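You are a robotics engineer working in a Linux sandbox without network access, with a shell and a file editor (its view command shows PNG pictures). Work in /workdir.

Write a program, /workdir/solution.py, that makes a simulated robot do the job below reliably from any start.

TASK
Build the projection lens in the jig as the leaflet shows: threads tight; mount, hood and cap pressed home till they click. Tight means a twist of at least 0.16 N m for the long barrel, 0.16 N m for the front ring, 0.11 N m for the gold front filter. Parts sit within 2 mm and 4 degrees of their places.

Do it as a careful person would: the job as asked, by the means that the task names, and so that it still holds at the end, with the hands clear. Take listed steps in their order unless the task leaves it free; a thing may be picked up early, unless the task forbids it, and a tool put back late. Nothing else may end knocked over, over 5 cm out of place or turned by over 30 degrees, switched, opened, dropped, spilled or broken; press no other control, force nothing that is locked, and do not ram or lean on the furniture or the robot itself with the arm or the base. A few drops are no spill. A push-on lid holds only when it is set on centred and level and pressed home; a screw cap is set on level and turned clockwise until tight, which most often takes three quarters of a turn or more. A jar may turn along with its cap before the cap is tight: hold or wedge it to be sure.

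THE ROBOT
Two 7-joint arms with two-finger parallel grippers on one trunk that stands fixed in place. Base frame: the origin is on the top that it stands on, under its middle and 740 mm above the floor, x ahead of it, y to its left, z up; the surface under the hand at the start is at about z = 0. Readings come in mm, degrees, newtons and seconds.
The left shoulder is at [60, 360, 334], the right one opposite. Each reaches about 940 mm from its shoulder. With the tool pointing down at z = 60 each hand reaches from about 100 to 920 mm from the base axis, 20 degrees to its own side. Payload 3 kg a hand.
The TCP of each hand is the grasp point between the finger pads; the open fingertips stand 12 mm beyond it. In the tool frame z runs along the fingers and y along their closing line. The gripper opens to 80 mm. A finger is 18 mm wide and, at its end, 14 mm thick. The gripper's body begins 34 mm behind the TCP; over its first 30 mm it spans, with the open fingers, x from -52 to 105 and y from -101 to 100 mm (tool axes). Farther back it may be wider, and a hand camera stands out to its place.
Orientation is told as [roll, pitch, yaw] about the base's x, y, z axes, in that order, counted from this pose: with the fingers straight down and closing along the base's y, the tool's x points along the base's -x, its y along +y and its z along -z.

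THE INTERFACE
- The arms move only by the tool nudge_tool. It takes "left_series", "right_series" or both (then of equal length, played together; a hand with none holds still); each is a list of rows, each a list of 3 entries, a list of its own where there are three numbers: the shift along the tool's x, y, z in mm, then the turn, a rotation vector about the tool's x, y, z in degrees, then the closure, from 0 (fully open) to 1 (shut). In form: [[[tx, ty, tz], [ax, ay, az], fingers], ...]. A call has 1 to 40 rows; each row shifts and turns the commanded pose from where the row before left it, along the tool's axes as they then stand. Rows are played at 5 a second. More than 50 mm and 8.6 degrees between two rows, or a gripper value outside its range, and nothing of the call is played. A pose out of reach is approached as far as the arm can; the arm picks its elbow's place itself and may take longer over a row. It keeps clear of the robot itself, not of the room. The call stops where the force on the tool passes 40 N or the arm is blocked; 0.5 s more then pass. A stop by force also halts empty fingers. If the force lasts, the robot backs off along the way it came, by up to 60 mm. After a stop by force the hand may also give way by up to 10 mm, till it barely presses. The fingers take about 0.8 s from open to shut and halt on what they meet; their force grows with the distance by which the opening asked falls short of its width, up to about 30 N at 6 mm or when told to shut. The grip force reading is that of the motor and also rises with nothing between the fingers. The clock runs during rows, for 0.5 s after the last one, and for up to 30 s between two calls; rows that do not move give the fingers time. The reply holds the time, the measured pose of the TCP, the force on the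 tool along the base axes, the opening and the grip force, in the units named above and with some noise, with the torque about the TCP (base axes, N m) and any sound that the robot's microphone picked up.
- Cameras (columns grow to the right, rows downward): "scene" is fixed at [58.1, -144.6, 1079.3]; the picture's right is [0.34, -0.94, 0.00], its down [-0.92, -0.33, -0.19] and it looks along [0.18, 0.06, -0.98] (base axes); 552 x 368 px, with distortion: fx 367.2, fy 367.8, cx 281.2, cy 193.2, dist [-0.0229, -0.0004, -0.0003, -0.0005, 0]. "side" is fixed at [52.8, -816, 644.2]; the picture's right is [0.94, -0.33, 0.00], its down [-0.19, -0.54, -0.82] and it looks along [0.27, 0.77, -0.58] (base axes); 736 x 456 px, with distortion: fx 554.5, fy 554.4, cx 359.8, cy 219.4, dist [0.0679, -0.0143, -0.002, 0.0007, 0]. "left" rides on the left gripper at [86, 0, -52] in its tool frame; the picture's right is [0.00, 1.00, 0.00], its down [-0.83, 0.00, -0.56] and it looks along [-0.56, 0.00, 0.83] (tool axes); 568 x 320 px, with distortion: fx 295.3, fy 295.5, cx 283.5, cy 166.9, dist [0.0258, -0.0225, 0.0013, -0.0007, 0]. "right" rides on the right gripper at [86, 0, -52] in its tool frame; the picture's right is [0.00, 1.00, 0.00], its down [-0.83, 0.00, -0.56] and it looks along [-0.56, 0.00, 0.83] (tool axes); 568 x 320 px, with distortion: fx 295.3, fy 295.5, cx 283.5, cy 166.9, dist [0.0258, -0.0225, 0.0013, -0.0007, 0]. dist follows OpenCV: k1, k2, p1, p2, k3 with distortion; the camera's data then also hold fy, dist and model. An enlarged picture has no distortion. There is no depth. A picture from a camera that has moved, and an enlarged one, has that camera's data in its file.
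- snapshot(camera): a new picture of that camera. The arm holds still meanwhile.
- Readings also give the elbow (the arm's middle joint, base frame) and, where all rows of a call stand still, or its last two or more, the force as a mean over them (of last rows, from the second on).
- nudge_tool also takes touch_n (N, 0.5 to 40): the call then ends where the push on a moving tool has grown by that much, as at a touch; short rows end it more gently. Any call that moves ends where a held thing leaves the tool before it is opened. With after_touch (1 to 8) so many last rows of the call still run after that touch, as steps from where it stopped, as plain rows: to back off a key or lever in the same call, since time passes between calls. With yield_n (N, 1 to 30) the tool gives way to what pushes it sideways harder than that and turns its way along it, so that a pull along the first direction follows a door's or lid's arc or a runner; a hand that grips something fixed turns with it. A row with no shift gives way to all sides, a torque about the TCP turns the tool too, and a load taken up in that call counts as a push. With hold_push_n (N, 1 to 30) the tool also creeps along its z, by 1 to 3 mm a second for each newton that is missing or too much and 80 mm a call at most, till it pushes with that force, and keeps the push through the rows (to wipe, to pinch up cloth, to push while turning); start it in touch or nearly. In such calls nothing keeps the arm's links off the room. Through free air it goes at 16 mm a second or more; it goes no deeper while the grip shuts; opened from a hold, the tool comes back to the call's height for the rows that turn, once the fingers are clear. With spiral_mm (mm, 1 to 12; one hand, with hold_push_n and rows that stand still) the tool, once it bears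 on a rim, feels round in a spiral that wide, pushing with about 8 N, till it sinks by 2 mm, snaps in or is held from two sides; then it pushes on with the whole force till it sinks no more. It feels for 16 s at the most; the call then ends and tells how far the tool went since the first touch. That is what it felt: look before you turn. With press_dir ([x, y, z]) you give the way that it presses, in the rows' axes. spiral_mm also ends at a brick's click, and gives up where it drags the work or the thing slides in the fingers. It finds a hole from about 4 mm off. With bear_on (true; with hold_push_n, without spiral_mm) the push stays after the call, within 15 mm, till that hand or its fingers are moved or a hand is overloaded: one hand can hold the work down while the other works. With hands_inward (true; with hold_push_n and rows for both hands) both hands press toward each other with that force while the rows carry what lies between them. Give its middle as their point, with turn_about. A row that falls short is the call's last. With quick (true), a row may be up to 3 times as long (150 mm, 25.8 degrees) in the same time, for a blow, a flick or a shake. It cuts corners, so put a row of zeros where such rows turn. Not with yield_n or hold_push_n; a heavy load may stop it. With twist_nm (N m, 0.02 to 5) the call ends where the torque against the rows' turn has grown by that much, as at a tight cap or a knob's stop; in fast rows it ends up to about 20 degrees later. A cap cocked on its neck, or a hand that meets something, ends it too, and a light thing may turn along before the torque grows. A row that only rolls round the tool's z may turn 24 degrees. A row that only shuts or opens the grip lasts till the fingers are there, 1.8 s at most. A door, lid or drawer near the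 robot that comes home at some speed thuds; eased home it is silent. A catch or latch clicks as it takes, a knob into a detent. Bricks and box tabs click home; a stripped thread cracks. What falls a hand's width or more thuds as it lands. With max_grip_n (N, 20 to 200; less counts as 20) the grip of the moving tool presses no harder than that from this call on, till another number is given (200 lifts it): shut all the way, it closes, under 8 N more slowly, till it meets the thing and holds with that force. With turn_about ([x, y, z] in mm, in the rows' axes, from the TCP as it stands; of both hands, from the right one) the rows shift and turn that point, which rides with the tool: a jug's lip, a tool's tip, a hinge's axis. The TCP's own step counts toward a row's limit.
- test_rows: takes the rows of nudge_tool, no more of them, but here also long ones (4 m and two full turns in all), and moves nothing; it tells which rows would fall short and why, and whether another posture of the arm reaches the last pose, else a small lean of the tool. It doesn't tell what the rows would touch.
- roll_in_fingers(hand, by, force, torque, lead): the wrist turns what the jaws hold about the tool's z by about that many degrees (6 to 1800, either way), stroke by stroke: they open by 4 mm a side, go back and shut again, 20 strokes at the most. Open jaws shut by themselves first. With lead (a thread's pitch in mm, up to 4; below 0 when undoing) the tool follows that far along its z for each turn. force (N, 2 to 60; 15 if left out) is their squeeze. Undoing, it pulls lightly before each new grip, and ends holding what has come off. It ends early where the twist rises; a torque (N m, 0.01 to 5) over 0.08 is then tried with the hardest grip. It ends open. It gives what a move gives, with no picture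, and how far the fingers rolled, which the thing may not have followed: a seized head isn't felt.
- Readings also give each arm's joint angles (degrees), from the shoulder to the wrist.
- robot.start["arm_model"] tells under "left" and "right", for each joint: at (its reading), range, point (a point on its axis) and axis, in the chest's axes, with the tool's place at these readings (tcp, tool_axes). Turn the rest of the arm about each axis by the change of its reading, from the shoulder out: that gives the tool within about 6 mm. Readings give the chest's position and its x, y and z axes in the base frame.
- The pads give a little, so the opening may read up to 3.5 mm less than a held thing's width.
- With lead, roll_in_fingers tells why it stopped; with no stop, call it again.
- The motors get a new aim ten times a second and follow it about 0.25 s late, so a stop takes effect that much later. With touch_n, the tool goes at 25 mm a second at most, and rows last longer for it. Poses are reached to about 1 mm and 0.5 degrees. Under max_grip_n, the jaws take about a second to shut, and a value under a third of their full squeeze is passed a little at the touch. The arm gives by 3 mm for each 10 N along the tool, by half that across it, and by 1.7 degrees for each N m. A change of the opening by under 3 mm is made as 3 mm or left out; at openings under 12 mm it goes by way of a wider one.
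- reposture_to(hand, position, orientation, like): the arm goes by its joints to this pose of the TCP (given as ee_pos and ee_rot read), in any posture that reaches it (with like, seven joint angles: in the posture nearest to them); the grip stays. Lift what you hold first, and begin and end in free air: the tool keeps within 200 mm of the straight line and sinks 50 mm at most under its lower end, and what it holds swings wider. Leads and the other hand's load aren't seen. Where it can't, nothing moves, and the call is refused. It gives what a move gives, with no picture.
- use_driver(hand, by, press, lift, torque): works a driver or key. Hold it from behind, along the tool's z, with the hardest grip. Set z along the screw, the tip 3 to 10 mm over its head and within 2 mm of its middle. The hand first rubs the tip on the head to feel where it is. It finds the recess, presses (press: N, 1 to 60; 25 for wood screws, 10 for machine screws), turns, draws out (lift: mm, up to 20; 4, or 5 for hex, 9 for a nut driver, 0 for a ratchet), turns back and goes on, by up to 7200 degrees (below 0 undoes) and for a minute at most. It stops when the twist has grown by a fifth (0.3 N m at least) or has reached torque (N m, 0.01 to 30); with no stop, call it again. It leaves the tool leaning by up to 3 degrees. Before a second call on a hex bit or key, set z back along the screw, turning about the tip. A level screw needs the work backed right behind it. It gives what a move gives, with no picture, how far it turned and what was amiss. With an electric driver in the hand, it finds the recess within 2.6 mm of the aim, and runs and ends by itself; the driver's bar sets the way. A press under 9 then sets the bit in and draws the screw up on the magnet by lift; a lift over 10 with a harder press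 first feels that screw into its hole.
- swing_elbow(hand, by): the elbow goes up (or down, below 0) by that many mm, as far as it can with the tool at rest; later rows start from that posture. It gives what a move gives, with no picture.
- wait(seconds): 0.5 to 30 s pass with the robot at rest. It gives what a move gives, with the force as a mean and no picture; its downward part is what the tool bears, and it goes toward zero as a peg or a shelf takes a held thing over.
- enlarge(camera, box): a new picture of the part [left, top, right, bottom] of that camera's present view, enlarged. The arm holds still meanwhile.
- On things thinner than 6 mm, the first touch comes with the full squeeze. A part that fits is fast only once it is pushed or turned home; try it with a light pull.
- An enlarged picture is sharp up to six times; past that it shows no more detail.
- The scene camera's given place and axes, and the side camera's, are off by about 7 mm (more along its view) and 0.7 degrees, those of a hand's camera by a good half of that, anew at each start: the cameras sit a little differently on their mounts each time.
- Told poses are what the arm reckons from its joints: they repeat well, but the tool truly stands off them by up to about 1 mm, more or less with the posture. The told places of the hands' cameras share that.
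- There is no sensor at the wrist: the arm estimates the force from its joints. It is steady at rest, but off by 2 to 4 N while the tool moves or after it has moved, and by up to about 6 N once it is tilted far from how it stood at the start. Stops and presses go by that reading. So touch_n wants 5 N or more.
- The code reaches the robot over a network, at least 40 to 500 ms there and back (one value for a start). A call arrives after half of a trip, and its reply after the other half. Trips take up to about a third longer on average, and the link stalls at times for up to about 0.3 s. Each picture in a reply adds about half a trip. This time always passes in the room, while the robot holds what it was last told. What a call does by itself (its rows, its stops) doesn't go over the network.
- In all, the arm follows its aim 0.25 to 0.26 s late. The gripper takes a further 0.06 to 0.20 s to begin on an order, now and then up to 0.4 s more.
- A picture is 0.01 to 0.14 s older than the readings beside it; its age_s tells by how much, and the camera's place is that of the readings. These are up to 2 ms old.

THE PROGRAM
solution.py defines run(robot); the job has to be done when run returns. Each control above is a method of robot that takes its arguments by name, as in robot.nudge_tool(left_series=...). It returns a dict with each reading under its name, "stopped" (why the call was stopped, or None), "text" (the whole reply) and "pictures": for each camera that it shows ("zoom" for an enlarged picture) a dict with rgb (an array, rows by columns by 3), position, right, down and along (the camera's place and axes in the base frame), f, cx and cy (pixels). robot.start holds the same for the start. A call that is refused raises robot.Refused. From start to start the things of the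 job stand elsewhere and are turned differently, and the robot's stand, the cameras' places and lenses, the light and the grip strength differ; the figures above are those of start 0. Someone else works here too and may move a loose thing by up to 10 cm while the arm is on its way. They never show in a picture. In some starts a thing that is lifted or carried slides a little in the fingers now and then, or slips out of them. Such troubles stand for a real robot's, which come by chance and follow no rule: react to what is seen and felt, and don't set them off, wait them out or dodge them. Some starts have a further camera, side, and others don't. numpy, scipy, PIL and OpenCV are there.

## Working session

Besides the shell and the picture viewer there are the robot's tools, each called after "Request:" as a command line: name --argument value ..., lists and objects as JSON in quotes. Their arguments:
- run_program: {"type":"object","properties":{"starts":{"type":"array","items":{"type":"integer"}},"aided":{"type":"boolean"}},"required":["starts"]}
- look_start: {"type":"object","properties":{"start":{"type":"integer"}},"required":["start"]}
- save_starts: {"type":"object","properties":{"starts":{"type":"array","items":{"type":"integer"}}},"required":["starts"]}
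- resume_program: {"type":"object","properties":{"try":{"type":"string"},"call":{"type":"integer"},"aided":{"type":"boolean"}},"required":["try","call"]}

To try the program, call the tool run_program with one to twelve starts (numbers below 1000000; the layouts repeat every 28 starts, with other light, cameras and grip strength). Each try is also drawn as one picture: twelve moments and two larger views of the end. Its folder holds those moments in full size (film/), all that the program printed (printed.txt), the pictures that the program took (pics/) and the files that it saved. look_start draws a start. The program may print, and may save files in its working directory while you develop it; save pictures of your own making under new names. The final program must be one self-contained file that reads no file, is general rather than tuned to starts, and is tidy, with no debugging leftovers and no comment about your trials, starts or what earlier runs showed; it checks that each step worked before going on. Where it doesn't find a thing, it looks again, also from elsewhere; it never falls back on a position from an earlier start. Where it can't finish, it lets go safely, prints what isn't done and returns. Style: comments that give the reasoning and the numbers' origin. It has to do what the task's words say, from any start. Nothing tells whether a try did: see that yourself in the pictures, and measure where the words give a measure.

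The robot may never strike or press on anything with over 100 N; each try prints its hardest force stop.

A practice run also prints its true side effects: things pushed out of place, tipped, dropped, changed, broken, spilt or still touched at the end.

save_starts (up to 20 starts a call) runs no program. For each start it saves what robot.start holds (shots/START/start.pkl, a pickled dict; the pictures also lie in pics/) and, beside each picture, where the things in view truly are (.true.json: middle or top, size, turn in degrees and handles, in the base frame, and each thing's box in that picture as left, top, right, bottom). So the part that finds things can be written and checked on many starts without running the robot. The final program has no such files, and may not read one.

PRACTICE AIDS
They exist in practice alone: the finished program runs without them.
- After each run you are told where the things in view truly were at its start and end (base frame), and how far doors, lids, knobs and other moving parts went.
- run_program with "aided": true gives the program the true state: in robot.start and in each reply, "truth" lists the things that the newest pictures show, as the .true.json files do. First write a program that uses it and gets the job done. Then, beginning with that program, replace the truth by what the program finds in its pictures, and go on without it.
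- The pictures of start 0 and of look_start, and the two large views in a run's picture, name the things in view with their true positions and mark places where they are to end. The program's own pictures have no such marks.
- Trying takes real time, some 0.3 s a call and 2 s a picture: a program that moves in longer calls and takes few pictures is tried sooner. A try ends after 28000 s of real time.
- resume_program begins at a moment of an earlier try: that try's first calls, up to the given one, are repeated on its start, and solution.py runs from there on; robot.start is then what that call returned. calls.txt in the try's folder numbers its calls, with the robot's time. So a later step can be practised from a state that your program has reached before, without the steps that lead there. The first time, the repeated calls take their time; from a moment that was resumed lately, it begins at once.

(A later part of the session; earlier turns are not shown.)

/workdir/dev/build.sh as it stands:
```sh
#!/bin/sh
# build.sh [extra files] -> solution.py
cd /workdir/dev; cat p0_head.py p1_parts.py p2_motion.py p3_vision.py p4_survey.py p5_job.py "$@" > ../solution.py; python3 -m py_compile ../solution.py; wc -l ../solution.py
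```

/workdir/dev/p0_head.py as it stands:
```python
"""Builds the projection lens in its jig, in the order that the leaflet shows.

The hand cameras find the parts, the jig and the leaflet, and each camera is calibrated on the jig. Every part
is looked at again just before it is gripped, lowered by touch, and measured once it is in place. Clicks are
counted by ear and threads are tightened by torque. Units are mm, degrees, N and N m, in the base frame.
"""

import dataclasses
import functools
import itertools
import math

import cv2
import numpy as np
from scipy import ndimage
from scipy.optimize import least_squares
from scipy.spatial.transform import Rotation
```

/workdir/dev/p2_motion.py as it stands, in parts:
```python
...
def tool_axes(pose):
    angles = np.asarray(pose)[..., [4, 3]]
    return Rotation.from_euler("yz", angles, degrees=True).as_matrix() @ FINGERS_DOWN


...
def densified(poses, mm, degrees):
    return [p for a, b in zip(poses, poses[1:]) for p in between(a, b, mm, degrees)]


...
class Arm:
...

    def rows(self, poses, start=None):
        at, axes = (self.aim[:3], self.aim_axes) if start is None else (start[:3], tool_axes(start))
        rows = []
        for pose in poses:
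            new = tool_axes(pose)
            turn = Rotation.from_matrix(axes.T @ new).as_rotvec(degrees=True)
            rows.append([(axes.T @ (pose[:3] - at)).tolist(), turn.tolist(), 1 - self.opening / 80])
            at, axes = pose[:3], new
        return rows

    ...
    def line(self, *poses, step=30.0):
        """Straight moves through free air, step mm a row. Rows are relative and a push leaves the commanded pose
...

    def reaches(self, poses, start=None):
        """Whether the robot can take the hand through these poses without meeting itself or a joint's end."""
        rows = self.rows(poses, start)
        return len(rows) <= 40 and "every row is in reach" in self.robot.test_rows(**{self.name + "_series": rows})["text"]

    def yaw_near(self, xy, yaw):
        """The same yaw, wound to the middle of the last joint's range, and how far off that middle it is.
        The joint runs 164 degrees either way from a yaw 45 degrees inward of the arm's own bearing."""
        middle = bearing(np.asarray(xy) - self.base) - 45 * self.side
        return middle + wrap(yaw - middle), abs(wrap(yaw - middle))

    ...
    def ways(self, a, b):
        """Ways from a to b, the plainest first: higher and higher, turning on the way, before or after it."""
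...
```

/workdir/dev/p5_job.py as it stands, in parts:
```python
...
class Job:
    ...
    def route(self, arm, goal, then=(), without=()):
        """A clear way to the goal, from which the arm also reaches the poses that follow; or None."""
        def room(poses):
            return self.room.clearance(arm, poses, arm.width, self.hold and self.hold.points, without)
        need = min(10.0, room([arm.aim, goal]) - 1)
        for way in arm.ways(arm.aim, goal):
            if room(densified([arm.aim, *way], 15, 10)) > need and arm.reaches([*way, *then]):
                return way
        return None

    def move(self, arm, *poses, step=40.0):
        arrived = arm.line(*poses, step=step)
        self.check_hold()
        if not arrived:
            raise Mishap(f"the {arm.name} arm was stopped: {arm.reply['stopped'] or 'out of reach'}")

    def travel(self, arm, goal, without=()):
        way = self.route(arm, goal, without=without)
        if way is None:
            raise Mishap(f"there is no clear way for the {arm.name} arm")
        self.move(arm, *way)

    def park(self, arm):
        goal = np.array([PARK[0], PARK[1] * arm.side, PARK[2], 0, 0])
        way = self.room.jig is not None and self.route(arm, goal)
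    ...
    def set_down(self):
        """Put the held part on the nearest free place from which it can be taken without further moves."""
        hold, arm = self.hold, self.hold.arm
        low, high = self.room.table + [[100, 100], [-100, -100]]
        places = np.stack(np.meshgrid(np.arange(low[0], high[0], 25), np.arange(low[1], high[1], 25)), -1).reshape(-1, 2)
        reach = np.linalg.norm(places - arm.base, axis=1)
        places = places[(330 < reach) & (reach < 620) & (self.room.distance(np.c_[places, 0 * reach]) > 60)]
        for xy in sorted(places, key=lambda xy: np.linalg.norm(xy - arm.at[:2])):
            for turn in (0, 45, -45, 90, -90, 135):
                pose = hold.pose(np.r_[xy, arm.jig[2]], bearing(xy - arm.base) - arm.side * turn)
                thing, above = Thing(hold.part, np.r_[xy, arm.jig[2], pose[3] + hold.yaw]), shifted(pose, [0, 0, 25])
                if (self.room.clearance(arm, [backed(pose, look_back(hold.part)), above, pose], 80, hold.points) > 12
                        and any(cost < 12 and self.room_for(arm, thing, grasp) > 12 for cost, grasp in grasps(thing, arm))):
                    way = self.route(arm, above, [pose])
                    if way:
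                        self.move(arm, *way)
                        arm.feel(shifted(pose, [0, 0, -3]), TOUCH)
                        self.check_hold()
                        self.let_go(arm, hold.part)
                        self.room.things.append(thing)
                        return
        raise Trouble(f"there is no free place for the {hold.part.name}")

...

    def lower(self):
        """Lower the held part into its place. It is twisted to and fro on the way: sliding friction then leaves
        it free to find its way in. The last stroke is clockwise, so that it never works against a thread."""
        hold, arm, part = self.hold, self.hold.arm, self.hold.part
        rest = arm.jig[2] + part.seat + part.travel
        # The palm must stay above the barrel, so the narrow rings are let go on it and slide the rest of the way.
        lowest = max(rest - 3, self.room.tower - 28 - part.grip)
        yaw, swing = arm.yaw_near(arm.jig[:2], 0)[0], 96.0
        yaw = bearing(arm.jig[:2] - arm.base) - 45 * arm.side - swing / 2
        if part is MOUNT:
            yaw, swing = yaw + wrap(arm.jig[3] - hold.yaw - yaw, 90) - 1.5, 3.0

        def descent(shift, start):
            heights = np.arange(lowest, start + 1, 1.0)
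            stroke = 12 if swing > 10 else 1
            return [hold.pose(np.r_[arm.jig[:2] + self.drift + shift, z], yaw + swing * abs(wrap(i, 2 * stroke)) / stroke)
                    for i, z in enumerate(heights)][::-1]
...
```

```bash
cd /workdir; wc -l dev/p?_*.py; grep -n "" runs/040_start110/log.txt | sed -n '30,260p' | cut -c1-215
```

```text
   18 dev/p0_head.py
   80 dev/p1_parts.py
  271 dev/p2_motion.py
  143 dev/p3_vision.py
  242 dev/p4_survey.py
  449 dev/p5_job.py
 1203 total
30:     #58 t79 l nudg 6  [323.8, -42.6, 164.7] [0.0, 20.1, -123.5] F [1.4, -0.6, -0.2] T (0.08, 0.19, 0.02) w 80.20    
31:     #61 t81 l nudg 8  [328.6, -22.2, 139.3] [0.1, 10.2, -158.5] F [0.1, -1.2, 0.2] T (0.19, 0.05, 0.16) w 80.20    
32:     #64 t83 l nudg 8  [335.9, -16.5, 112.9] [0.1, 0.0, 166.6] F [1.3, 0.2, 0.7] T (-0.06, 0.13, -0.14) w 80.20    
33:  cal (-4.43, 1.00, -4.67, 0.34, 0.30, 0.05) [339.7, -18.9, -0.6, -0.1]
34:> survey
35:     #67 t93 l nudg 37  [499.1, 480.3, 349.5] [-0.1, 0.1, 0.0] F [0.4, -2.5, -0.1] T (0.33, -0.06, -0.07) w 80.20    
36:     #68 t94 l nudg 4  [539.7, 329.7, 329.6] [0.3, 20.2, 0.3] F [0.4, 0.5, 1.5] T (-0.17, -0.04, -0.18) w 80.20    
37:     #72 t96 l nudg 4  [419.4, 400.5, 329.5] [-0.3, 35.7, 0.2] F [1.0, 0.4, 1.6] T (0.12, -0.27, 0.01) w 80.20    
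38:     #80 t99 l nudg 8  [300.0, 139.5, 329.9] [0.1, 40.1, -0.1] F [0.2, 0.7, 1.1] T (-0.01, -0.10, -0.05) w 80.20    
39:     #93 t102 l nudg 5  [470.5, 40.2, 329.5] [0.3, 25.1, 0.2] F [1.0, 2.5, 0.7] T (-0.30, -0.05, 0.08) w 80.20    
40:     #102 t106 l nudg 14  [499.7, 480.4, 349.3] [-0.2, 0.0, -0.1] F [1.6, -1.3, -0.4] T (0.08, -0.02, -0.04) w 80.20    
41:     #104 t107 r nudg 3  [499.3, -480.5, 349.9] [0.1, 0.1, -0.2] F [-0.4, -0.7, 0.2] T (-0.15, -0.25, 0.14) w 80.20    
42:     #105 t109 r nudg 4  [540.1, -328.9, 329.0] [-0.1, 20.1, -0.1] F [1.3, -1.5, -0.2] T (0.12, -0.09, 0.22) w 80.20    
43:     #111 t111 r nudg 4  [420.0, -400.7, 329.9] [-0.1, 35.9, -0.2] F [-0.1, 0.5, 0.0] T (-0.06, 0.08, 0.30) w 80.20    
44:     #118 t114 r nudg 8  [299.2, -140.4, 330.2] [-0.5, 39.8, -0.1] F [-0.2, -0.2, 0.1] T (0.07, -0.05, 0.31) w 80.20    
45:     #127 t117 r nudg 5  [470.2, -40.7, 330.1] [0.2, 25.1, 0.0] F [-0.5, -0.5, 0.2] T (-0.04, -0.15, 0.17) w 80.20    
46:  things (<aperture ring [210.7, 33.8, 0.0, 0.0]>, <gold front filter [288.1, -145.2, 0.0, 0.0]>, <square mount [122.9, 131.8, 0.0, -35.3]>, <spacer ring [216.4, 246.0, 0.0, 0.0]>, <front ring [137.2, -85.6, 0.0,
47:> put_on square mount
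48:> take <square mount [122.9, 131.8, 0.0, -35.3]>
49:> approach <square mount [122.9, 131.8, 0.0, -35.3]>
50:     #136 t136 r nudg 28  [123.4, 131.2, 60.4] [0.0, -0.1, 134.9] F [-0.5, 0.7, 0.5] T (-0.13, -0.31, 0.16) w 55.10    
51:  < approach (R, [122.9, 131.8, 19.0, 135.0, 0.0])
52:     truth square lens mount (124.00, 128.00, 10.00) (0.00, 20.00) yaw -35.00 tilt 0 rel [2.8, 1.8, 50.4]
53:     fit square mount [123.3, 129.9, 1.1, -35.0] 0.70 misfit 0.50
54:     #138 t136 r nudg 1  [123.2, 129.3, 49.4] [0.0, -0.1, 134.8] F [-0.6, -0.9, 1.1] T (-0.09, -0.25, 0.23) w 55.10    
55:     #139 t139 r nudg 10 {'touch_n': 6.0} [123.0, 129.8, 20.4] [0.0, -0.1, 134.8] F [-0.8, 1.0, 1.0] T (-0.30, -0.26, 0.34) w 55.10    
56:     #140 t140 r nudg 2  [123.0, 129.8, 20.3] [-0.1, -0.1, 135.3] F [-0.2, -0.2, -0.2] T (-0.21, -0.19, 0.28) w 38.80    
57:     #141 t141 r nudg 2  [123.0, 129.6, 50.4] [0.0, 0.0, 135.3] F [-1.4, 0.3, -1.1] T (-0.16, -0.11, 0.13) w 38.80    
58:  hold [0.1, -0.0, 19.2] -170.02 0
59:     truth square lens mount (125.00, 128.00, 40.00) (30.00, 50.00) yaw -35.00 tilt 0 rel [2.5, -0.3, 10.4]
60:> lower
61:     #144 t144 r nudg 11  [340.1, -18.2, 52.3] [-0.2, 0.0, 78.1] F [-0.2, 0.6, 0.7] T (-0.11, -0.13, 0.26) w 38.80    
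62:     truth square lens mount (340.00, -20.00, 42.00) (32.00, 52.00) yaw -92.00 tilt 0 rel [1.8, -0.2, 10.3]
63:     #146 t145 r nudg 2  [339.6, -18.5, 39.2] [-0.2, 0.1, 78.2] F [-0.3, -0.3, 0.6] T (0.01, -0.13, 0.28) w 38.80    
64:     #147 t148 r nudg 10 {'touch_n': 5.0} [340.3, -18.0, 31.5] [0.2, 0.0, 79.7] F [-0.6, -0.9, -0.2] T (-0.01, -0.18, 0.20) w 38.80   stopped in row 9 (right hand): the force on the tool changed 
65:     #148 t149 r nudg 2  [340.3, -18.0, 31.5] [0.2, 0.0, 79.7] F [-0.5, -0.8, 0.4] T (-0.02, -0.18, 0.21) w 54.70    
66:> inspect R square mount 11.30
67:     #149 t150 r nudg 2  [340.0, -17.5, 72.2] [0.2, -0.1, 79.7] F [-1.1, -0.2, -0.4] T (-0.06, -0.19, 0.14) w 54.70    
68:     truth square lens mount (340.00, -20.00, 21.00) (11.00, 31.00) yaw -90.00 tilt 0 rel [2.5, -0.6, 51.2]
69:     fit square mount [339.7, -17.7, 12.4, -0.1] 0.64 misfit 0.63
70:  < inspect ([-0.1, 0.6], 0.64)
71:> fasten square mount
72:> click R square mount
73:     #151 t150 r nudg 1  [339.7, -18.3, 52.2] [-0.2, 0.0, 79.8] F [-1.7, 1.5, -0.2] T (-0.44, -0.31, 0.13) w 54.70    
74:     #152 t152 r nudg 2  [339.7, -18.4, 52.3] [-0.3, 0.0, 79.8] F [-1.7, 1.6, -0.9] T (-0.39, -0.23, 0.19) w 22.80    
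75:     #153 t152 r nudg 2  [339.7, -17.6, 45.6] [-0.3, 0.0, 79.8] F [0.1, -0.3, 0.3] T (-0.07, 0.02, 0.26) w 22.80    
76:> press R [339.7, -17.7, 45.5, 79.8, -0.0] 33
77:     #154 t153 r nudg 1  [339.7, -17.6, 44.6] [0.2, 0.2, 79.8] F [-0.6, -0.2, 0.8] T (-0.07, -0.11, 0.11) w 22.80    
78:     #155 t154 r nudg 1  [339.8, -17.6, 43.7] [0.2, 0.1, 79.8] F [-0.9, -1.6, 2.5] T (0.16, -0.21, 0.14) w 22.80    
79:     #156 t155 r nudg 1  [340.0, -17.4, 43.6] [0.2, 0.1, 79.7] F [-1.3, -1.8, 6.2] T (0.15, -0.20, 0.14) w 22.80    
80:     #157 t156 r nudg 1  [339.9, -17.6, 43.6] [0.1, -0.1, 79.7] F [-0.3, -0.2, 8.4] T (0.11, -0.20, 0.13) w 22.80    
81:     #158 t156 r nudg 1  [339.8, -17.7, 43.5] [0.1, -0.1, 79.7] F [-0.3, -0.5, 11.6] T (0.10, -0.18, 0.13) w 22.80    
82:     #159 t157 r nudg 1  [339.6, -17.9, 42.4] [0.1, -0.1, 79.7] F [-0.3, -0.9, 16.8] T (0.04, -0.07, 0.19) w 22.80  HEARD snap  
83:     #160 t158 r nudg 2  [339.6, -17.8, 42.5] [0.2, 0.1, 79.8] F [-0.1, -0.5, 2.2] T (0.07, -0.06, 0.17) w 22.80    
84:     #161 t160 r nudg 1  [339.7, -17.0, 52.7] [0.2, 0.2, 79.8] F [-0.8, -0.6, -0.7] T (0.10, -0.21, 0.04) w 22.80    
85:     #162 t161 r nudg 2  [340.9, -17.0, 52.8] [0.2, 0.2, 79.8] F [-2.0, -0.3, -1.1] T (0.06, -0.33, 0.14) w 54.70    
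86:> inspect R square mount 10
87:     #163 t161 r nudg 1  [340.1, -17.1, 70.9] [0.2, 0.1, 79.8] F [-0.8, 0.3, -0.5] T (-0.03, -0.14, 0.09) w 54.70    
88:     truth square lens mount (340.00, -20.00, 20.00) (10.00, 30.00) yaw -90.00 tilt 0 rel [2.8, -0.6, 50.9]
89:     fit square mount [339.9, -17.5, 11.1, -0.1] 0.63 misfit 0.64
90:  < inspect ([0.1, 0.8], 0.63)
91:  clicks 1
92:> put_on gold cell
93:> take <gold cell [100.3, -5.4, 0.0, 0.0]>
94:> approach <gold cell [100.3, -5.4, 0.0, 0.0]>
95:      test: right hand would fall short: row 4, 5 (row 4: the arm would meet the robot's body; short by 8.0 mm and 0.0 deg
96:      test: right hand would fall short: row 6, 7 (row 6: the arm would meet the robot's body; short by 8.0 mm and 0.0 deg
97:      test: right hand would fall short: row 4, 5 (row 4: the arm would meet the robot's body; short by 9.0 mm and 0.0 deg
98:      test: right hand would fall short: row 6, 7 (row 6: the arm would meet the robot's body; short by 8.0 mm and 0.0 deg
99:      test: right hand would fall short: row 4, 5 (row 4: the arm would meet the robot's body; short by 10.0 mm and 0.0 de
100:      test: right hand would fall short: row 6, 7 (row 6: the arm would meet the robot's body; short by 12.0 mm and 0.0 de
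101:      test: right hand would fall short: row 4, 5 (row 4: the arm would meet the robot's body; short by 9.0 mm and 0.0 deg
102:      test: right hand would fall short: row 6, 7 (row 6: the arm would meet the robot's body; short by 9.0 mm and 0.0 deg
103:      test: right hand would fall short: row 4, 5 (row 4: the arm would meet the robot's body; short by 10.0 mm and 0.0 de
104:      test: right hand would fall short: row 6, 7 (row 6: the arm would meet the robot's body; short by 10.0 mm and 0.0 de
105:      test: right hand would fall short: row 4, 5 (row 4: the arm would meet the robot's body; short by 11.0 mm and 0.0 de
106:      test: right hand would fall short: row 6, 7 (row 6: the arm would meet the robot's body; short by 11.0 mm and 0.0 de
107:      test: right hand would fall short: row 4, 5 (row 4: the arm would meet the robot's body; short by 8.0 mm and 0.0 deg
108:      test: right hand would fall short: row 6, 7 (row 6: the arm would meet the robot's body; short by 8.0 mm and 0.0 deg
109:      test: right hand would fall short: row 4, 5 (row 4: the arm would meet the robot's body; short by 8.0 mm and 0.0 deg
110:      test: right hand would fall short: row 6, 7 (row 6: the arm would meet the robot's body; short by 9.0 mm and 0.0 deg
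111:      test: right hand would fall short: row 4, 5 (row 4: the arm would meet the robot's body; short by 9.0 mm and 0.0 deg
112:      test: right hand would fall short: row 6, 7 (row 6: the arm would meet the robot's body; short by 12.0 mm and 0.0 de
113:      test: right hand would fall short: row 4, 5 (row 4: the arm would meet the robot's body; short by 10.0 mm and 0.0 de
114:      test: right hand would fall short: row 6, 7 (row 6: the arm would meet the robot's body; short by 8.0 mm and 0.0 deg
115:      test: right hand would fall short: row 4, 5 (row 4: the arm would meet the robot's body; short by 12.0 mm and 0.0 de
116:      test: right hand would fall short: row 6, 7 (row 6: the arm would meet the robot's body; short by 12.0 mm and 0.0 de
117:      test: right hand would fall short: row 4, 5 (row 4: the arm would meet the robot's body; short by 9.0 mm and 0.0 deg
118:      test: right hand would fall short: row 6, 7 (row 6: the arm would meet the robot's body; short by 9.0 mm and 0.0 deg
119:      test: right hand would fall short: row 4, 5 (row 4: the arm would meet the robot's body; short by 10.0 mm and 0.0 de
120:      test: right hand would fall short: row 6, 7 (row 6: the arm would meet the robot's body; short by 8.0 mm and 0.0 deg
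121:      test: right hand would fall short: row 4, 5 (row 4: the arm would meet the robot's body; short by 8.0 mm and 0.0 deg
122:      test: right hand would fall short: row 6, 7 (row 6: the arm would meet the robot's body; short by 9.0 mm and 0.0 deg
123:      test: right hand would fall short: row 4, 5 (row 4: the arm would meet the robot's body; short by 10.0 mm and 0.0 de
124:      test: right hand would fall short: row 6, 7 (row 6: the arm would meet the robot's body; short by 12.0 mm and 0.0 de
125:      test: right hand would fall short: row 4, 5 (row 4: the arm would meet the robot's body; short by 9.0 mm and 0.0 deg
126:      test: right hand would fall short: row 6, 7 (row 6: the arm would meet the robot's body; short by 9.0 mm and 0.0 deg
127:      test: right hand would fall short: row 4, 5 (row 4: the arm would meet the robot's body; short by 12.0 mm and 0.0 de
128:      test: right hand would fall short: row 6, 7 (row 6: the arm would meet the robot's body; short by 10.0 mm and 0.0 de
129:      test: right hand would fall short: row 4, 5 (row 4: the arm would meet the robot's body; short by 11.0 mm and 0.0 de
130:      test: right hand would fall short: row 6, 7 (row 6: the arm would meet the robot's body; short by 9.0 mm and 0.0 deg
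131:      test: right hand would fall short: row 3, 4, 5 (row 3: the arm would meet the robot's body; short by 6.0 mm and 1.0 
132:      test: right hand would fall short: row 5, 6, 7 (row 5: the arm would meet the robot's body; short by 6.0 mm and 0.0 
133:      test: right hand would fall short: row 4, 5 (row 4: the arm would meet the robot's body; short by 49.0 mm and 0.0 de
134:      test: right hand would fall short: row 6, 7 (row 6: the arm would meet the robot's body; short by 49.0 mm and 0.0 de
135:      test: right hand would fall short: row 4, 5 (row 4: the arm would meet the robot's body; short by 46.0 mm and 0.0 de
136:      test: right hand would fall short: row 6, 7 (row 6: the arm would meet the robot's body; short by 49.0 mm and 0.0 de
137:      test: right hand would fall short: row 4, 5 (row 4: the arm would meet the robot's body; short by 49.0 mm and 0.0 de
138:      test: right hand would fall short: row 6, 7 (row 6: the arm would meet the robot's body; short by 50.0 mm and 0.0 de
139:      test: right hand would fall short: row 4, 5 (row 4: the arm would meet the robot's body; short by 50.0 mm and 0.0 de
140:      test: right hand would fall short: row 6, 7 (row 6: the arm would meet the robot's body; short by 50.0 mm and 0.0 de
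141:      test: right hand would fall short: row 4, 5 (row 4: the arm would meet the robot's body; short by 49.0 mm and 0.0 de
142:      test: right hand would fall short: row 6, 7 (row 6: the arm would meet the robot's body; short by 49.0 mm and 0.0 de
143:      test: right hand would fall short: row 4, 5 (row 4: the arm would meet the robot's body; short by 8.0 mm and 0.0 deg
144:      test: right hand would fall short: row 6, 7 (row 6: the arm would meet the robot's body; short by 10.0 mm and 0.0 de
145:     #216 t170 r nudg 17  [100.8, -4.4, 64.8] [-0.1, -0.1, 164.8] F [-1.4, 0.0, 0.6] T (-0.18, -0.14, 0.30) w 54.70    SHORT
146:!! approach the right arm was stopped: out of reach
147:!! take the right arm was stopped: out of reach
148:!! put_on the right arm was stopped: out of reach
149:> survey
150:     #218 t178 r nudg 33  [499.3, -478.5, 351.5] [-0.1, -0.2, 0.1] F [0.0, 0.4, 0.3] T (-0.01, -0.03, 0.32) w 54.70    
151:     #219 t179 r nudg 4  [540.1, -329.4, 330.5] [0.2, 20.0, 0.0] F [-0.1, -1.0, 1.7] T (0.08, -0.26, 0.20) w 54.70    
152:     #224 t181 r nudg 4  [420.3, -400.2, 329.6] [0.2, 35.5, -0.1] F [1.2, -2.2, 1.3] T (0.21, 0.06, 0.16) w 54.70    
153:     #232 t184 r nudg 8  [298.7, -140.4, 329.7] [-0.6, 40.1, -0.1] F [-0.5, -1.1, -0.1] T (-0.07, -0.04, 0.18) w 54.70    
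154:     #242 t186 r nudg 5  [469.9, -39.6, 329.5] [-0.1, 25.4, 0.3] F [0.4, -1.3, -1.2] T (-0.02, 0.05, 0.35) w 54.70    
155:     #251 t190 r nudg 14  [498.6, -480.5, 349.5] [0.0, 0.0, -0.2] F [-1.0, -0.4, 0.0] T (0.00, -0.15, 0.24) w 54.70    
156:     #253 t192 l nudg 3  [499.6, 480.5, 349.4] [-0.2, 0.1, -0.1] F [0.2, 0.1, -0.6] T (0.00, 0.09, -0.02) w 80.20    
157:     #254 t193 l nudg 4  [539.4, 329.4, 330.5] [0.1, 20.1, -0.2] F [0.0, 0.1, 1.5] T (-0.03, -0.19, -0.09) w 80.20    
158:     #258 t195 l nudg 4  [419.4, 399.9, 330.1] [-0.3, 35.9, -0.1] F [1.1, 0.7, 1.8] T (-0.04, -0.01, 0.03) w 80.20    
159:     #266 t198 l nudg 8  [299.5, 140.3, 329.6] [0.1, 39.9, 0.1] F [-0.7, 2.2, 1.6] T (-0.09, -0.26, 0.17) w 80.20    
160:     #277 t200 l nudg 5  [470.7, 39.9, 330.1] [0.2, 25.3, 0.1] F [0.3, 0.0, 1.7] T (-0.18, -0.09, 0.02) w 80.20    
161:  things (<aperture ring [210.5, 34.0, 0.0, 0.0]>, <spacer ring [336.2, 112.0, 0.0, 0.0]>, <front ring [137.0, -85.4, 0.0, 0.0]>, <gold front filter [287.9, -145.1, 0.0, 0.0]>, <spacer ring [216.2, 246.3, 0.0, 0
162:> put_on gold cell
163:> take <gold cell [99.7, -4.8, 0.0, 0.0]>
164:> approach <gold cell [99.7, -4.8, 0.0, 0.0]>
165:     #286 t214 l nudg 14  [500.0, 480.8, 349.4] [-0.2, -0.1, 0.1] F [0.8, -1.3, -0.1] T (0.09, -0.01, 0.07) w 80.20    
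166:      test: right hand would fall short: row 9 (row 9: the arm would meet the robot's body; short by 9.0 mm and 0.0 degree
167:      test: right hand would fall short: row 11 (row 11: the arm would meet the robot's body; short by 9.0 mm and 0.0 degr
168:      test: right hand would fall short: row 8, 9 (row 8: the arm would meet the robot's body; short by 49.0 mm and 0.0 de
169:      test: right hand would fall short: row 10, 11 (row 10: the arm would meet the robot's body; short by 49.0 mm and 0.0
170:      test: right hand would fall short: row 8, 9 (row 8: the arm would meet the robot's body; short by 93.0 mm and 0.0 de
171:      test: right hand would fall short: row 10, 11 (row 10: the arm would meet the robot's body; short by 93.0 mm and 0.0
172:     #294 t222 r nudg 33  [99.4, -4.8, 57.8] [-0.1, -0.1, 135.1] F [-0.5, -0.3, 1.0] T (-0.10, 0.03, 0.15) w 54.70    
173:  < approach (R, [99.7, -4.8, 17.5, 135.0, 0.0])
174:     truth gold lens cell (100.00, -7.00, 8.00) (0.00, 17.00) yaw -11.00 tilt 0 rel [2.1, 1.2, 49.8]
175:     fit gold cell [100.3, -5.3, 1.1, 0.0] 0.79 misfit 0.60
176:     #296 t223 r nudg 1  [100.4, -4.9, 45.9] [-0.1, -0.2, 135.0] F [-0.3, -0.4, 0.8] T (0.14, -0.18, 0.15) w 54.70    
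177:     #297 t226 r nudg 10 {'touch_n': 6.0} [100.4, -5.5, 18.6] [-0.1, -0.1, 135.0] F [-0.9, -0.2, 0.4] T (-0.06, 0.02, 0.09) w 54.70    
178:     #298 t227 r nudg 2  [100.5, -5.8, 18.8] [0.1, 0.1, 135.0] F [-0.4, 0.9, -0.4] T (-0.10, -0.22, 0.07) w 38.80    
179:     #299 t228 r nudg 2  [100.3, -5.2, 48.7] [0.1, 0.1, 135.0] F [-0.6, 0.4, -0.4] T (-0.15, -0.12, 0.17) w 38.80    
180:  hold [-0.5, -0.0, 17.7] -135.00 0
181:     truth gold lens cell (101.00, -7.00, 38.00) (30.00, 47.00) yaw -11.00 tilt 0 rel [1.7, 0.8, 10.7]
182:> lower
183:     #302 t231 r nudg 10  [340.5, -18.2, 66.1] [0.0, 0.1, 135.7] F [0.5, -0.4, -0.2] T (0.03, -0.11, 0.16) w 38.80    
184:     truth gold lens cell (341.00, -19.00, 56.00) (48.00, 64.00) yaw -11.00 tilt 0 rel [0.9, 0.2, 10.1]
185:     #304 t232 r nudg 2  [340.2, -17.5, 52.2] [0.1, 0.1, 135.7] F [-0.4, 0.8, 0.8] T (-0.19, -0.14, 0.20) w 38.80    
186:     #305 t235 r nudg 11 {'touch_n': 5.0} [340.7, -18.5, 44.1] [-0.2, 0.0, 66.2] F [1.2, 0.6, 0.1] T (-0.14, -0.20, 0.37) w 38.80   stopped in row 11 (right hand): the force on the tool change 
187:     #306 t236 r nudg 2  [340.7, -18.5, 44.1] [-0.2, 0.0, 65.7] F [-0.7, 0.7, 0.8] T (-0.05, -0.17, 0.33) w 54.70    
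188:> inspect R gold cell 25.50
189:     #307 t237 r nudg 1  [340.7, -18.6, 83.5] [0.1, -0.1, 65.7] F [1.1, 0.6, 0.6] T (-0.22, 0.23, 0.07) w 54.70    
190:     truth gold lens cell (340.00, -20.00, 34.00) (26.00, 42.00) yaw -81.00 tilt 0 rel [1.7, -0.0, 49.5]
191:     fit gold cell [340.0, -18.1, 26.6, -0.5] 0.75 misfit 0.52
192:  < inspect ([0.2, 0.2], 0.75)
193:> fasten gold cell
194:  clicks 1
195:> put_on spacer ring
196:> take <spacer ring [336.2, 112.0, 0.0, 0.0]>
197:> approach <spacer ring [336.2, 112.0, 0.0, 0.0]>
198:     #310 t240 r nudg 12  [335.4, 112.7, 53.8] [-0.1, -0.1, 135.2] F [0.0, -0.8, 0.7] T (-0.03, 0.04, 0.14) w 54.70    
199:  < approach (R, [336.2, 112.0, 17.5, 135.0, 0.0])
200:     truth spacer ring (337.00, 111.00, 7.00) (0.00, 15.00) yaw -104.00 tilt 0 rel [2.4, 0.2, 46.8]
201:     fit spacer ring [336.9, 113.0, 1.1, 0.0] 0.85 misfit 0.42
202:     #312 t241 r nudg 1  [337.6, 112.2, 42.9] [-0.1, -0.1, 135.1] F [-0.5, -0.1, 0.8] T (0.06, -0.01, 0.22) w 54.70    
203:     #313 t244 r nudg 9 {'touch_n': 6.0} [337.0, 112.5, 18.1] [-0.1, -0.1, 135.1] F [0.2, 0.9, 0.6] T (-0.16, -0.19, 0.37) w 54.70    
204:     #314 t246 r nudg 2  [336.9, 112.5, 18.2] [0.2, 0.3, 135.1] F [-1.2, -0.2, -0.8] T (0.12, -0.24, 0.18) w 39.10    
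205:     #315 t246 r nudg 2  [337.0, 112.2, 48.4] [0.2, 0.2, 135.1] F [-0.6, 1.3, -0.3] T (-0.32, -0.23, 0.12) w 39.10    
206:  hold [-0.5, -0.0, 17.1] -135.00 0
207:     truth spacer ring (338.00, 112.00, 37.00) (30.00, 45.00) yaw -104.00 tilt 0 rel [0.8, -0.6, 11.4]
208:> lower
209:Traceback (most recent call last):
210:  File "solution.py", line 1280, in run
211:    try: _run(Spy(robot))
212:         ~~~~^^^^^^^^^^^^
213:  File "solution.py", line 1199, in run
214:    stage()
215:    ~~~~~^^
216:  File "solution.py", line 1176, in build
217:    self.put_on(part)
218:    ~~~~~~~~~~~^^^^^^
219:  File "solution.py", line 1242, in outer
220:    try: out = inner(*a, **k)
221:               ~~~~~^^^^^^^^^
222:  File "solution.py", line 1071, in put_on
223:    self.lower()
224:    ~~~~~~~~~~^^
225:  File "solution.py", line 1242, in outer
226:    try: out = inner(*a, **k)
227:               ~~~~~^^^^^^^^^
228:  File "solution.py", line 1054, in lower
229:    self.travel(arm, shifted(descent(0, start)[0], [0, 0, 14]))
230:                             ~~~~~~~~~~~~~~~~~^^^
231:IndexError: list index out of range
232:
```

```bash
cd /workdir; python3 - <<'E'
s=open('dev/p5_job.py').read()
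s=s.replace('''    def lower(self):''','''    def lower(self, part):''').replace("hold, arm, part = self.hold, self.hold.arm, self.hold.part\n","hold, arm = self.hold, self.hold.arm\n").replace("self.lower()","self.lower(part)")
s=s.replace('''        yaw, swing = arm.yaw_near(arm.jig[:2], 0)[0], 96.0
''','''        swing = 96.0
''')
s=s.replace('''        for way in arm.ways(arm.aim, goal):
            if room(densified([arm.aim, *way], 15, 10)) > need and arm.reaches([*way, *then]):
                return way
        return None
''','''        for way in arm.ways(arm.aim, goal):
            if room(densified([arm.aim, *way], 15, 10)) > need:
                short = arm.falls_short([*way, *then])
                if not short:
                    return way
                if short[0] >= len(way) - 1:        # it is the goal itself, so no other way will do
                    break
        return None
''')
s=s.replace('''            if way:
                self.move(arm, *way)
                return arm, grasp
''','''            # Close by the robot's own body, a pose that passed the test may still be missed by a few mm.
            if way and arm.line(*way, step=40):
                return arm, grasp
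''')
open('dev/p5_job.py','w').write(s)
s=open('dev/p2_motion.py').read()
a=s.index('    def reaches('); b=s.index('    def yaw_near')
s=s[:a]+'''    def falls_short(self, poses):
        """Which of these poses the hand would miss on its way through them, for a joint's end or the robot's body."""
        text = self.robot.test_rows(**{self.name + "_series": self.rows(poses)})["text"]
        if "every row is in reach" in text:
            return []
        listed = re.search(r"fall short: row (\\d+(?:, \\d+)*)", text)
        return [int(row) - 1 for row in listed[1].split(",")] if listed else [0]

'''+s[b:]
s=s.replace('''    def rows(self, poses, start=None):
        at, axes = (self.aim[:3], self.aim_axes) if start is None else (start[:3], tool_axes(start))
        rows = []
''','''    def rows(self, poses):
        at, axes, rows = self.aim[:3], self.aim_axes, []
''')
open('dev/p2_motion.py','w').write(s)
s=open('dev/p0_head.py').read()
open('dev/p0_head.py','w').write(s.replace("import math\n","import math\nimport re\n"))
E
dev/build.sh tail.py
```

```text
1290 ../solution.py
```

Request:
run_program --starts '[110,111,112]' --aided true

```text
start 110: the program ran to its end; ended at 320 s after 287 calls; force stops 0; side effects: none; picture: runs/041_start110/film.png
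truly, at the start (base frame, mm): gold lens cell middle [100.0, -7.0, 8.0], turned -11.0 degrees; spacer ring middle [217.0, 245.0, 7.0], turned -36.0 degrees; red lens cell middle [310.0, 254.0, 8.0], turned -121.0 degrees; aperture stop middle [450.0, -6.0, 7.0], turned 102.0 degrees; green lens cell middle [443.0, 69.0, 8.0], turned -25.0 degrees; spacer ring middle [337.0, 111.0, 7.0], turned -104.0 degrees; blue lens cell middle [239.0, 125.0, 8.0], turned -131.0 degrees; aperture ring middle [211.0, 32.0, 8.0], turned 78.0 degrees; orange trim ring middle [233.0, -231.0, 6.0], turned 132.0 degrees; ribbed focus ring middle [521.0, -236.0, 22.0], turned -39.0 degrees; square lens mount middle [124.0, 128.0, 10.0], turned -35.0 degrees; long barrel middle [474.0, -419.0, 25.0], turned -5.0 degrees; front ring middle [138.0, -88.0, 10.0], turned -126.0 degrees; gold front filter middle [288.0, -148.0, 7.0], turned 96.0 degrees; lens hood middle [405.0, -210.0, 14.0], turned -25.0 degrees; white lens cap middle [312.0, -380.0, 8.0], turned -173.0 degrees
truly, at the end (base frame, mm): gold lens cell middle [340.0, -19.0, 34.0], turned -1.0 degrees; spacer ring middle [217.0, 245.0, 7.0], turned -36.0 degrees; red lens cell middle [340.0, -18.0, 56.0], turned 168.0 degrees; aperture stop middle [340.0, -18.0, 67.0], turned 139.0 degrees; green lens cell middle [340.0, -17.0, 78.0], turned 33.0 degrees; spacer ring middle [340.0, -19.0, 45.0], turned -157.0 degrees; blue lens cell middle [239.0, 125.0, 8.0], turned -131.0 degrees; aperture ring middle [211.0, 32.0, 8.0], turned 78.0 degrees; orange trim ring middle [233.0, -231.0, 6.0], turned 132.0 degrees; ribbed focus ring middle [521.0, -236.0, 22.0], turned -39.0 degrees; square lens mount middle [340.0, -20.0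, 20.0], turned -90.0 degrees; long barrel middle [474.0, -419.0, 25.0], turned -5.0 degrees; front ring middle [138.0, -88.0, 10.0], turned -126.0 degrees; gold front filter middle [288.0, -148.0, 7.0], turned 96.0 degrees; lens hood middle [405.0, -210.0, 14.0], turned -25.0 degrees; white lens cap middle [312.0, -380.0, 8.0], turned -173.0 degrees
Stopped: the green cell is not seated.
Not done: green cell, spacer ring, blue cell, long barrel, aperture ring, orange trim ring, focus ring, front ring, gold front filter, lens hood, white cap.
calls 287 time 319.6

start 111: the program ran to its end; ended at 445 s after 472 calls; force stops 1, the hardest at 40 N; side effects: none; picture: runs/041_start111/film.png
truly, at the start (base frame, mm): gold lens cell middle [518.0, 2.0, 8.0], turned 148.0 degrees; spacer ring middle [334.0, 205.0, 7.0], turned -98.0 degrees; red lens cell middle [503.0, 224.0, 8.0], turned -52.0 degrees; aperture stop middle [265.0, 73.0, 7.0], turned -126.0 degrees; green lens cell middle [403.0, 356.0, 8.0], turned 143.0 degrees; spacer ring middle [500.0, 354.0, 7.0], turned 47.0 degrees; blue lens cell middle [227.0, 203.0, 8.0], turned -119.0 degrees; aperture ring middle [360.0, -54.0, 8.0], turned 51.0 degrees; orange trim ring middle [398.0, -252.0, 6.0], turned -35.0 degrees; ribbed focus ring middle [515.0, -120.0, 22.0], turned 18.0 degrees; square lens mount middle [552.0, 455.0, 10.0], turned 112.0 degrees; long barrel middle [494.0, -265.0, 25.0], turned -81.0 degrees; front ring middle [287.0, -244.0, 10.0], turned 22.0 degrees; gold front filter middle [343.0, -159.0, 7.0], turned -68.0 degrees; lens hood middle [507.0, 138.0, 14.0], turned -167.0 degrees; white lens cap middle [270.0, -72.0, 8.0], turned -81.0 degrees
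truly, at the end (base frame, mm): gold lens cell middle [390.0, 80.0, 34.0], turned 62.0 degrees; spacer ring middle [390.0, 79.0, 45.0], turned -139.0 degrees; red lens cell middle [390.0, 78.0, 56.0], turned -163.0 degrees; aperture stop middle [390.0, 78.0, 67.0], turned 131.0 degrees; green lens cell middle [390.0, 78.0, 78.0], turned 67.0 degrees; spacer ring middle [500.0, 354.0, 7.0], turned 47.0 degrees; blue lens cell middle [227.0, 203.0, 8.0], turned -119.0 degrees; aperture ring middle [360.0, -54.0, 8.0], turned 51.0 degrees; orange trim ring middle [398.0, -252.0, 6.0], turned -35.0 degrees; ribbed focus ring middle [515.0, -120.0, 22.0], turned 18.0 degrees; square lens mount middle [390.0, 80.0, 20.0], turned 1.0 degrees; long barrel middle [494.0, -265.0, 25.0], turned -81.0 degrees; front ring middle [287.0, -244.0, 10.0], turned 22.0 degrees; gold front filter middle [343.0, -159.0, 7.0], turned -68.0 degrees; lens hood middle [507.0, 138.0, 14.0], turned -167.0 degrees; white lens cap middle [270.0, -72.0, 8.0], turned -81.0 degrees
the gold cell catches 3.3 mm above its place; looking again
the gold cell catches 4.5 mm above its place; looking again
Stopped: the green cell is not seated.
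Not done: green cell, spacer ring, blue cell, long barrel, aperture ring, orange trim ring, focus ring, front ring, gold front filter, lens hood, white cap.
calls 472 time 445.1

start 112: the program ran to its end; ended at 464 s after 419 calls; force stops 0; side effects: none; picture: runs/041_start112/film.png
truly, at the start (base frame, mm): gold lens cell middle [562.0, 285.0, 8.0], turned -54.0 degrees; spacer ring middle [241.0, 339.0, 7.0], turned -113.0 degrees; red lens cell middle [257.0, 126.0, 8.0], turned 122.0 degrees; aperture stop middle [426.0, 222.0, 7.0], turned 176.0 degrees; green lens cell middle [423.0, 120.0, 8.0], turned 1.0 degrees; spacer ring middle [449.0, 333.0, 7.0], turned -62.0 degrees; blue lens cell middle [501.0, 208.0, 8.0], turned -94.0 degrees; aperture ring middle [294.0, -163.0, 8.0], turned 2.0 degrees; orange trim ring middle [501.0, -157.0, 6.0], turned 3.0 degrees; ribbed focus ring middle [381.0, -413.0, 22.0], turned 17.0 degrees; square lens mount middle [336.0, 267.0, 10.0], turned 5.0 degrees; long barrel middle [129.0, -74.0, 25.0], turned 36.0 degrees; front ring middle [185.0, -275.0, 10.0], turned 172.0 degrees; gold front filter middle [402.0, -247.0, 7.0], turned -144.0 degrees; lens hood middle [617.0, -376.0, 14.0], turned 122.0 degrees; white lens cap middle [407.0, -155.0, 8.0], turned -84.0 degrees
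truly, at the end (base frame, mm): gold lens cell middle [390.0, -20.0, 34.0], turned -121.0 degrees; spacer ring middle [393.0, -22.0, 89.0], turned -170.0 degrees; red lens cell middle [391.0, -21.0, 56.0], turned 72.0 degrees; aperture stop middle [392.0, -21.0, 67.0], turned 95.0 degrees; green lens cell middle [392.0, -21.0, 78.0], turned -63.0 degrees; spacer ring middle [391.0, -20.0, 45.0], turned -151.0 degrees; blue lens cell middle [501.0, 208.0, 8.0], turned -94.0 degrees; aperture ring middle [294.0, -163.0, 8.0], turned 2.0 degrees; orange trim ring middle [501.0, -157.0, 6.0], turned 3.0 degrees; ribbed focus ring middle [381.0, -413.0, 22.0], turned 17.0 degrees; square lens mount middle [390.0, -20.0, 20.0], turned -89.0 degrees; long barrel middle [129.0, -74.0, 25.0], turned 36.0 degrees; front ring middle [185.0, -275.0, 10.0], turned 172.0 degrees; gold front filter middle [402.0, -247.0, 7.0], turned -144.0 degrees; lens hood middle [617.0, -376.0, 14.0], turned 122.0 degrees; white lens cap middle [407.0, -155.0, 8.0], turned -84.0 degrees
Stopped: the spacer ring is not seated.
Not done: spacer ring, blue cell, long barrel, aperture ring, orange trim ring, focus ring, front ring, gold front filter, lens hood, white cap.
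calls 419 time 463.4
```

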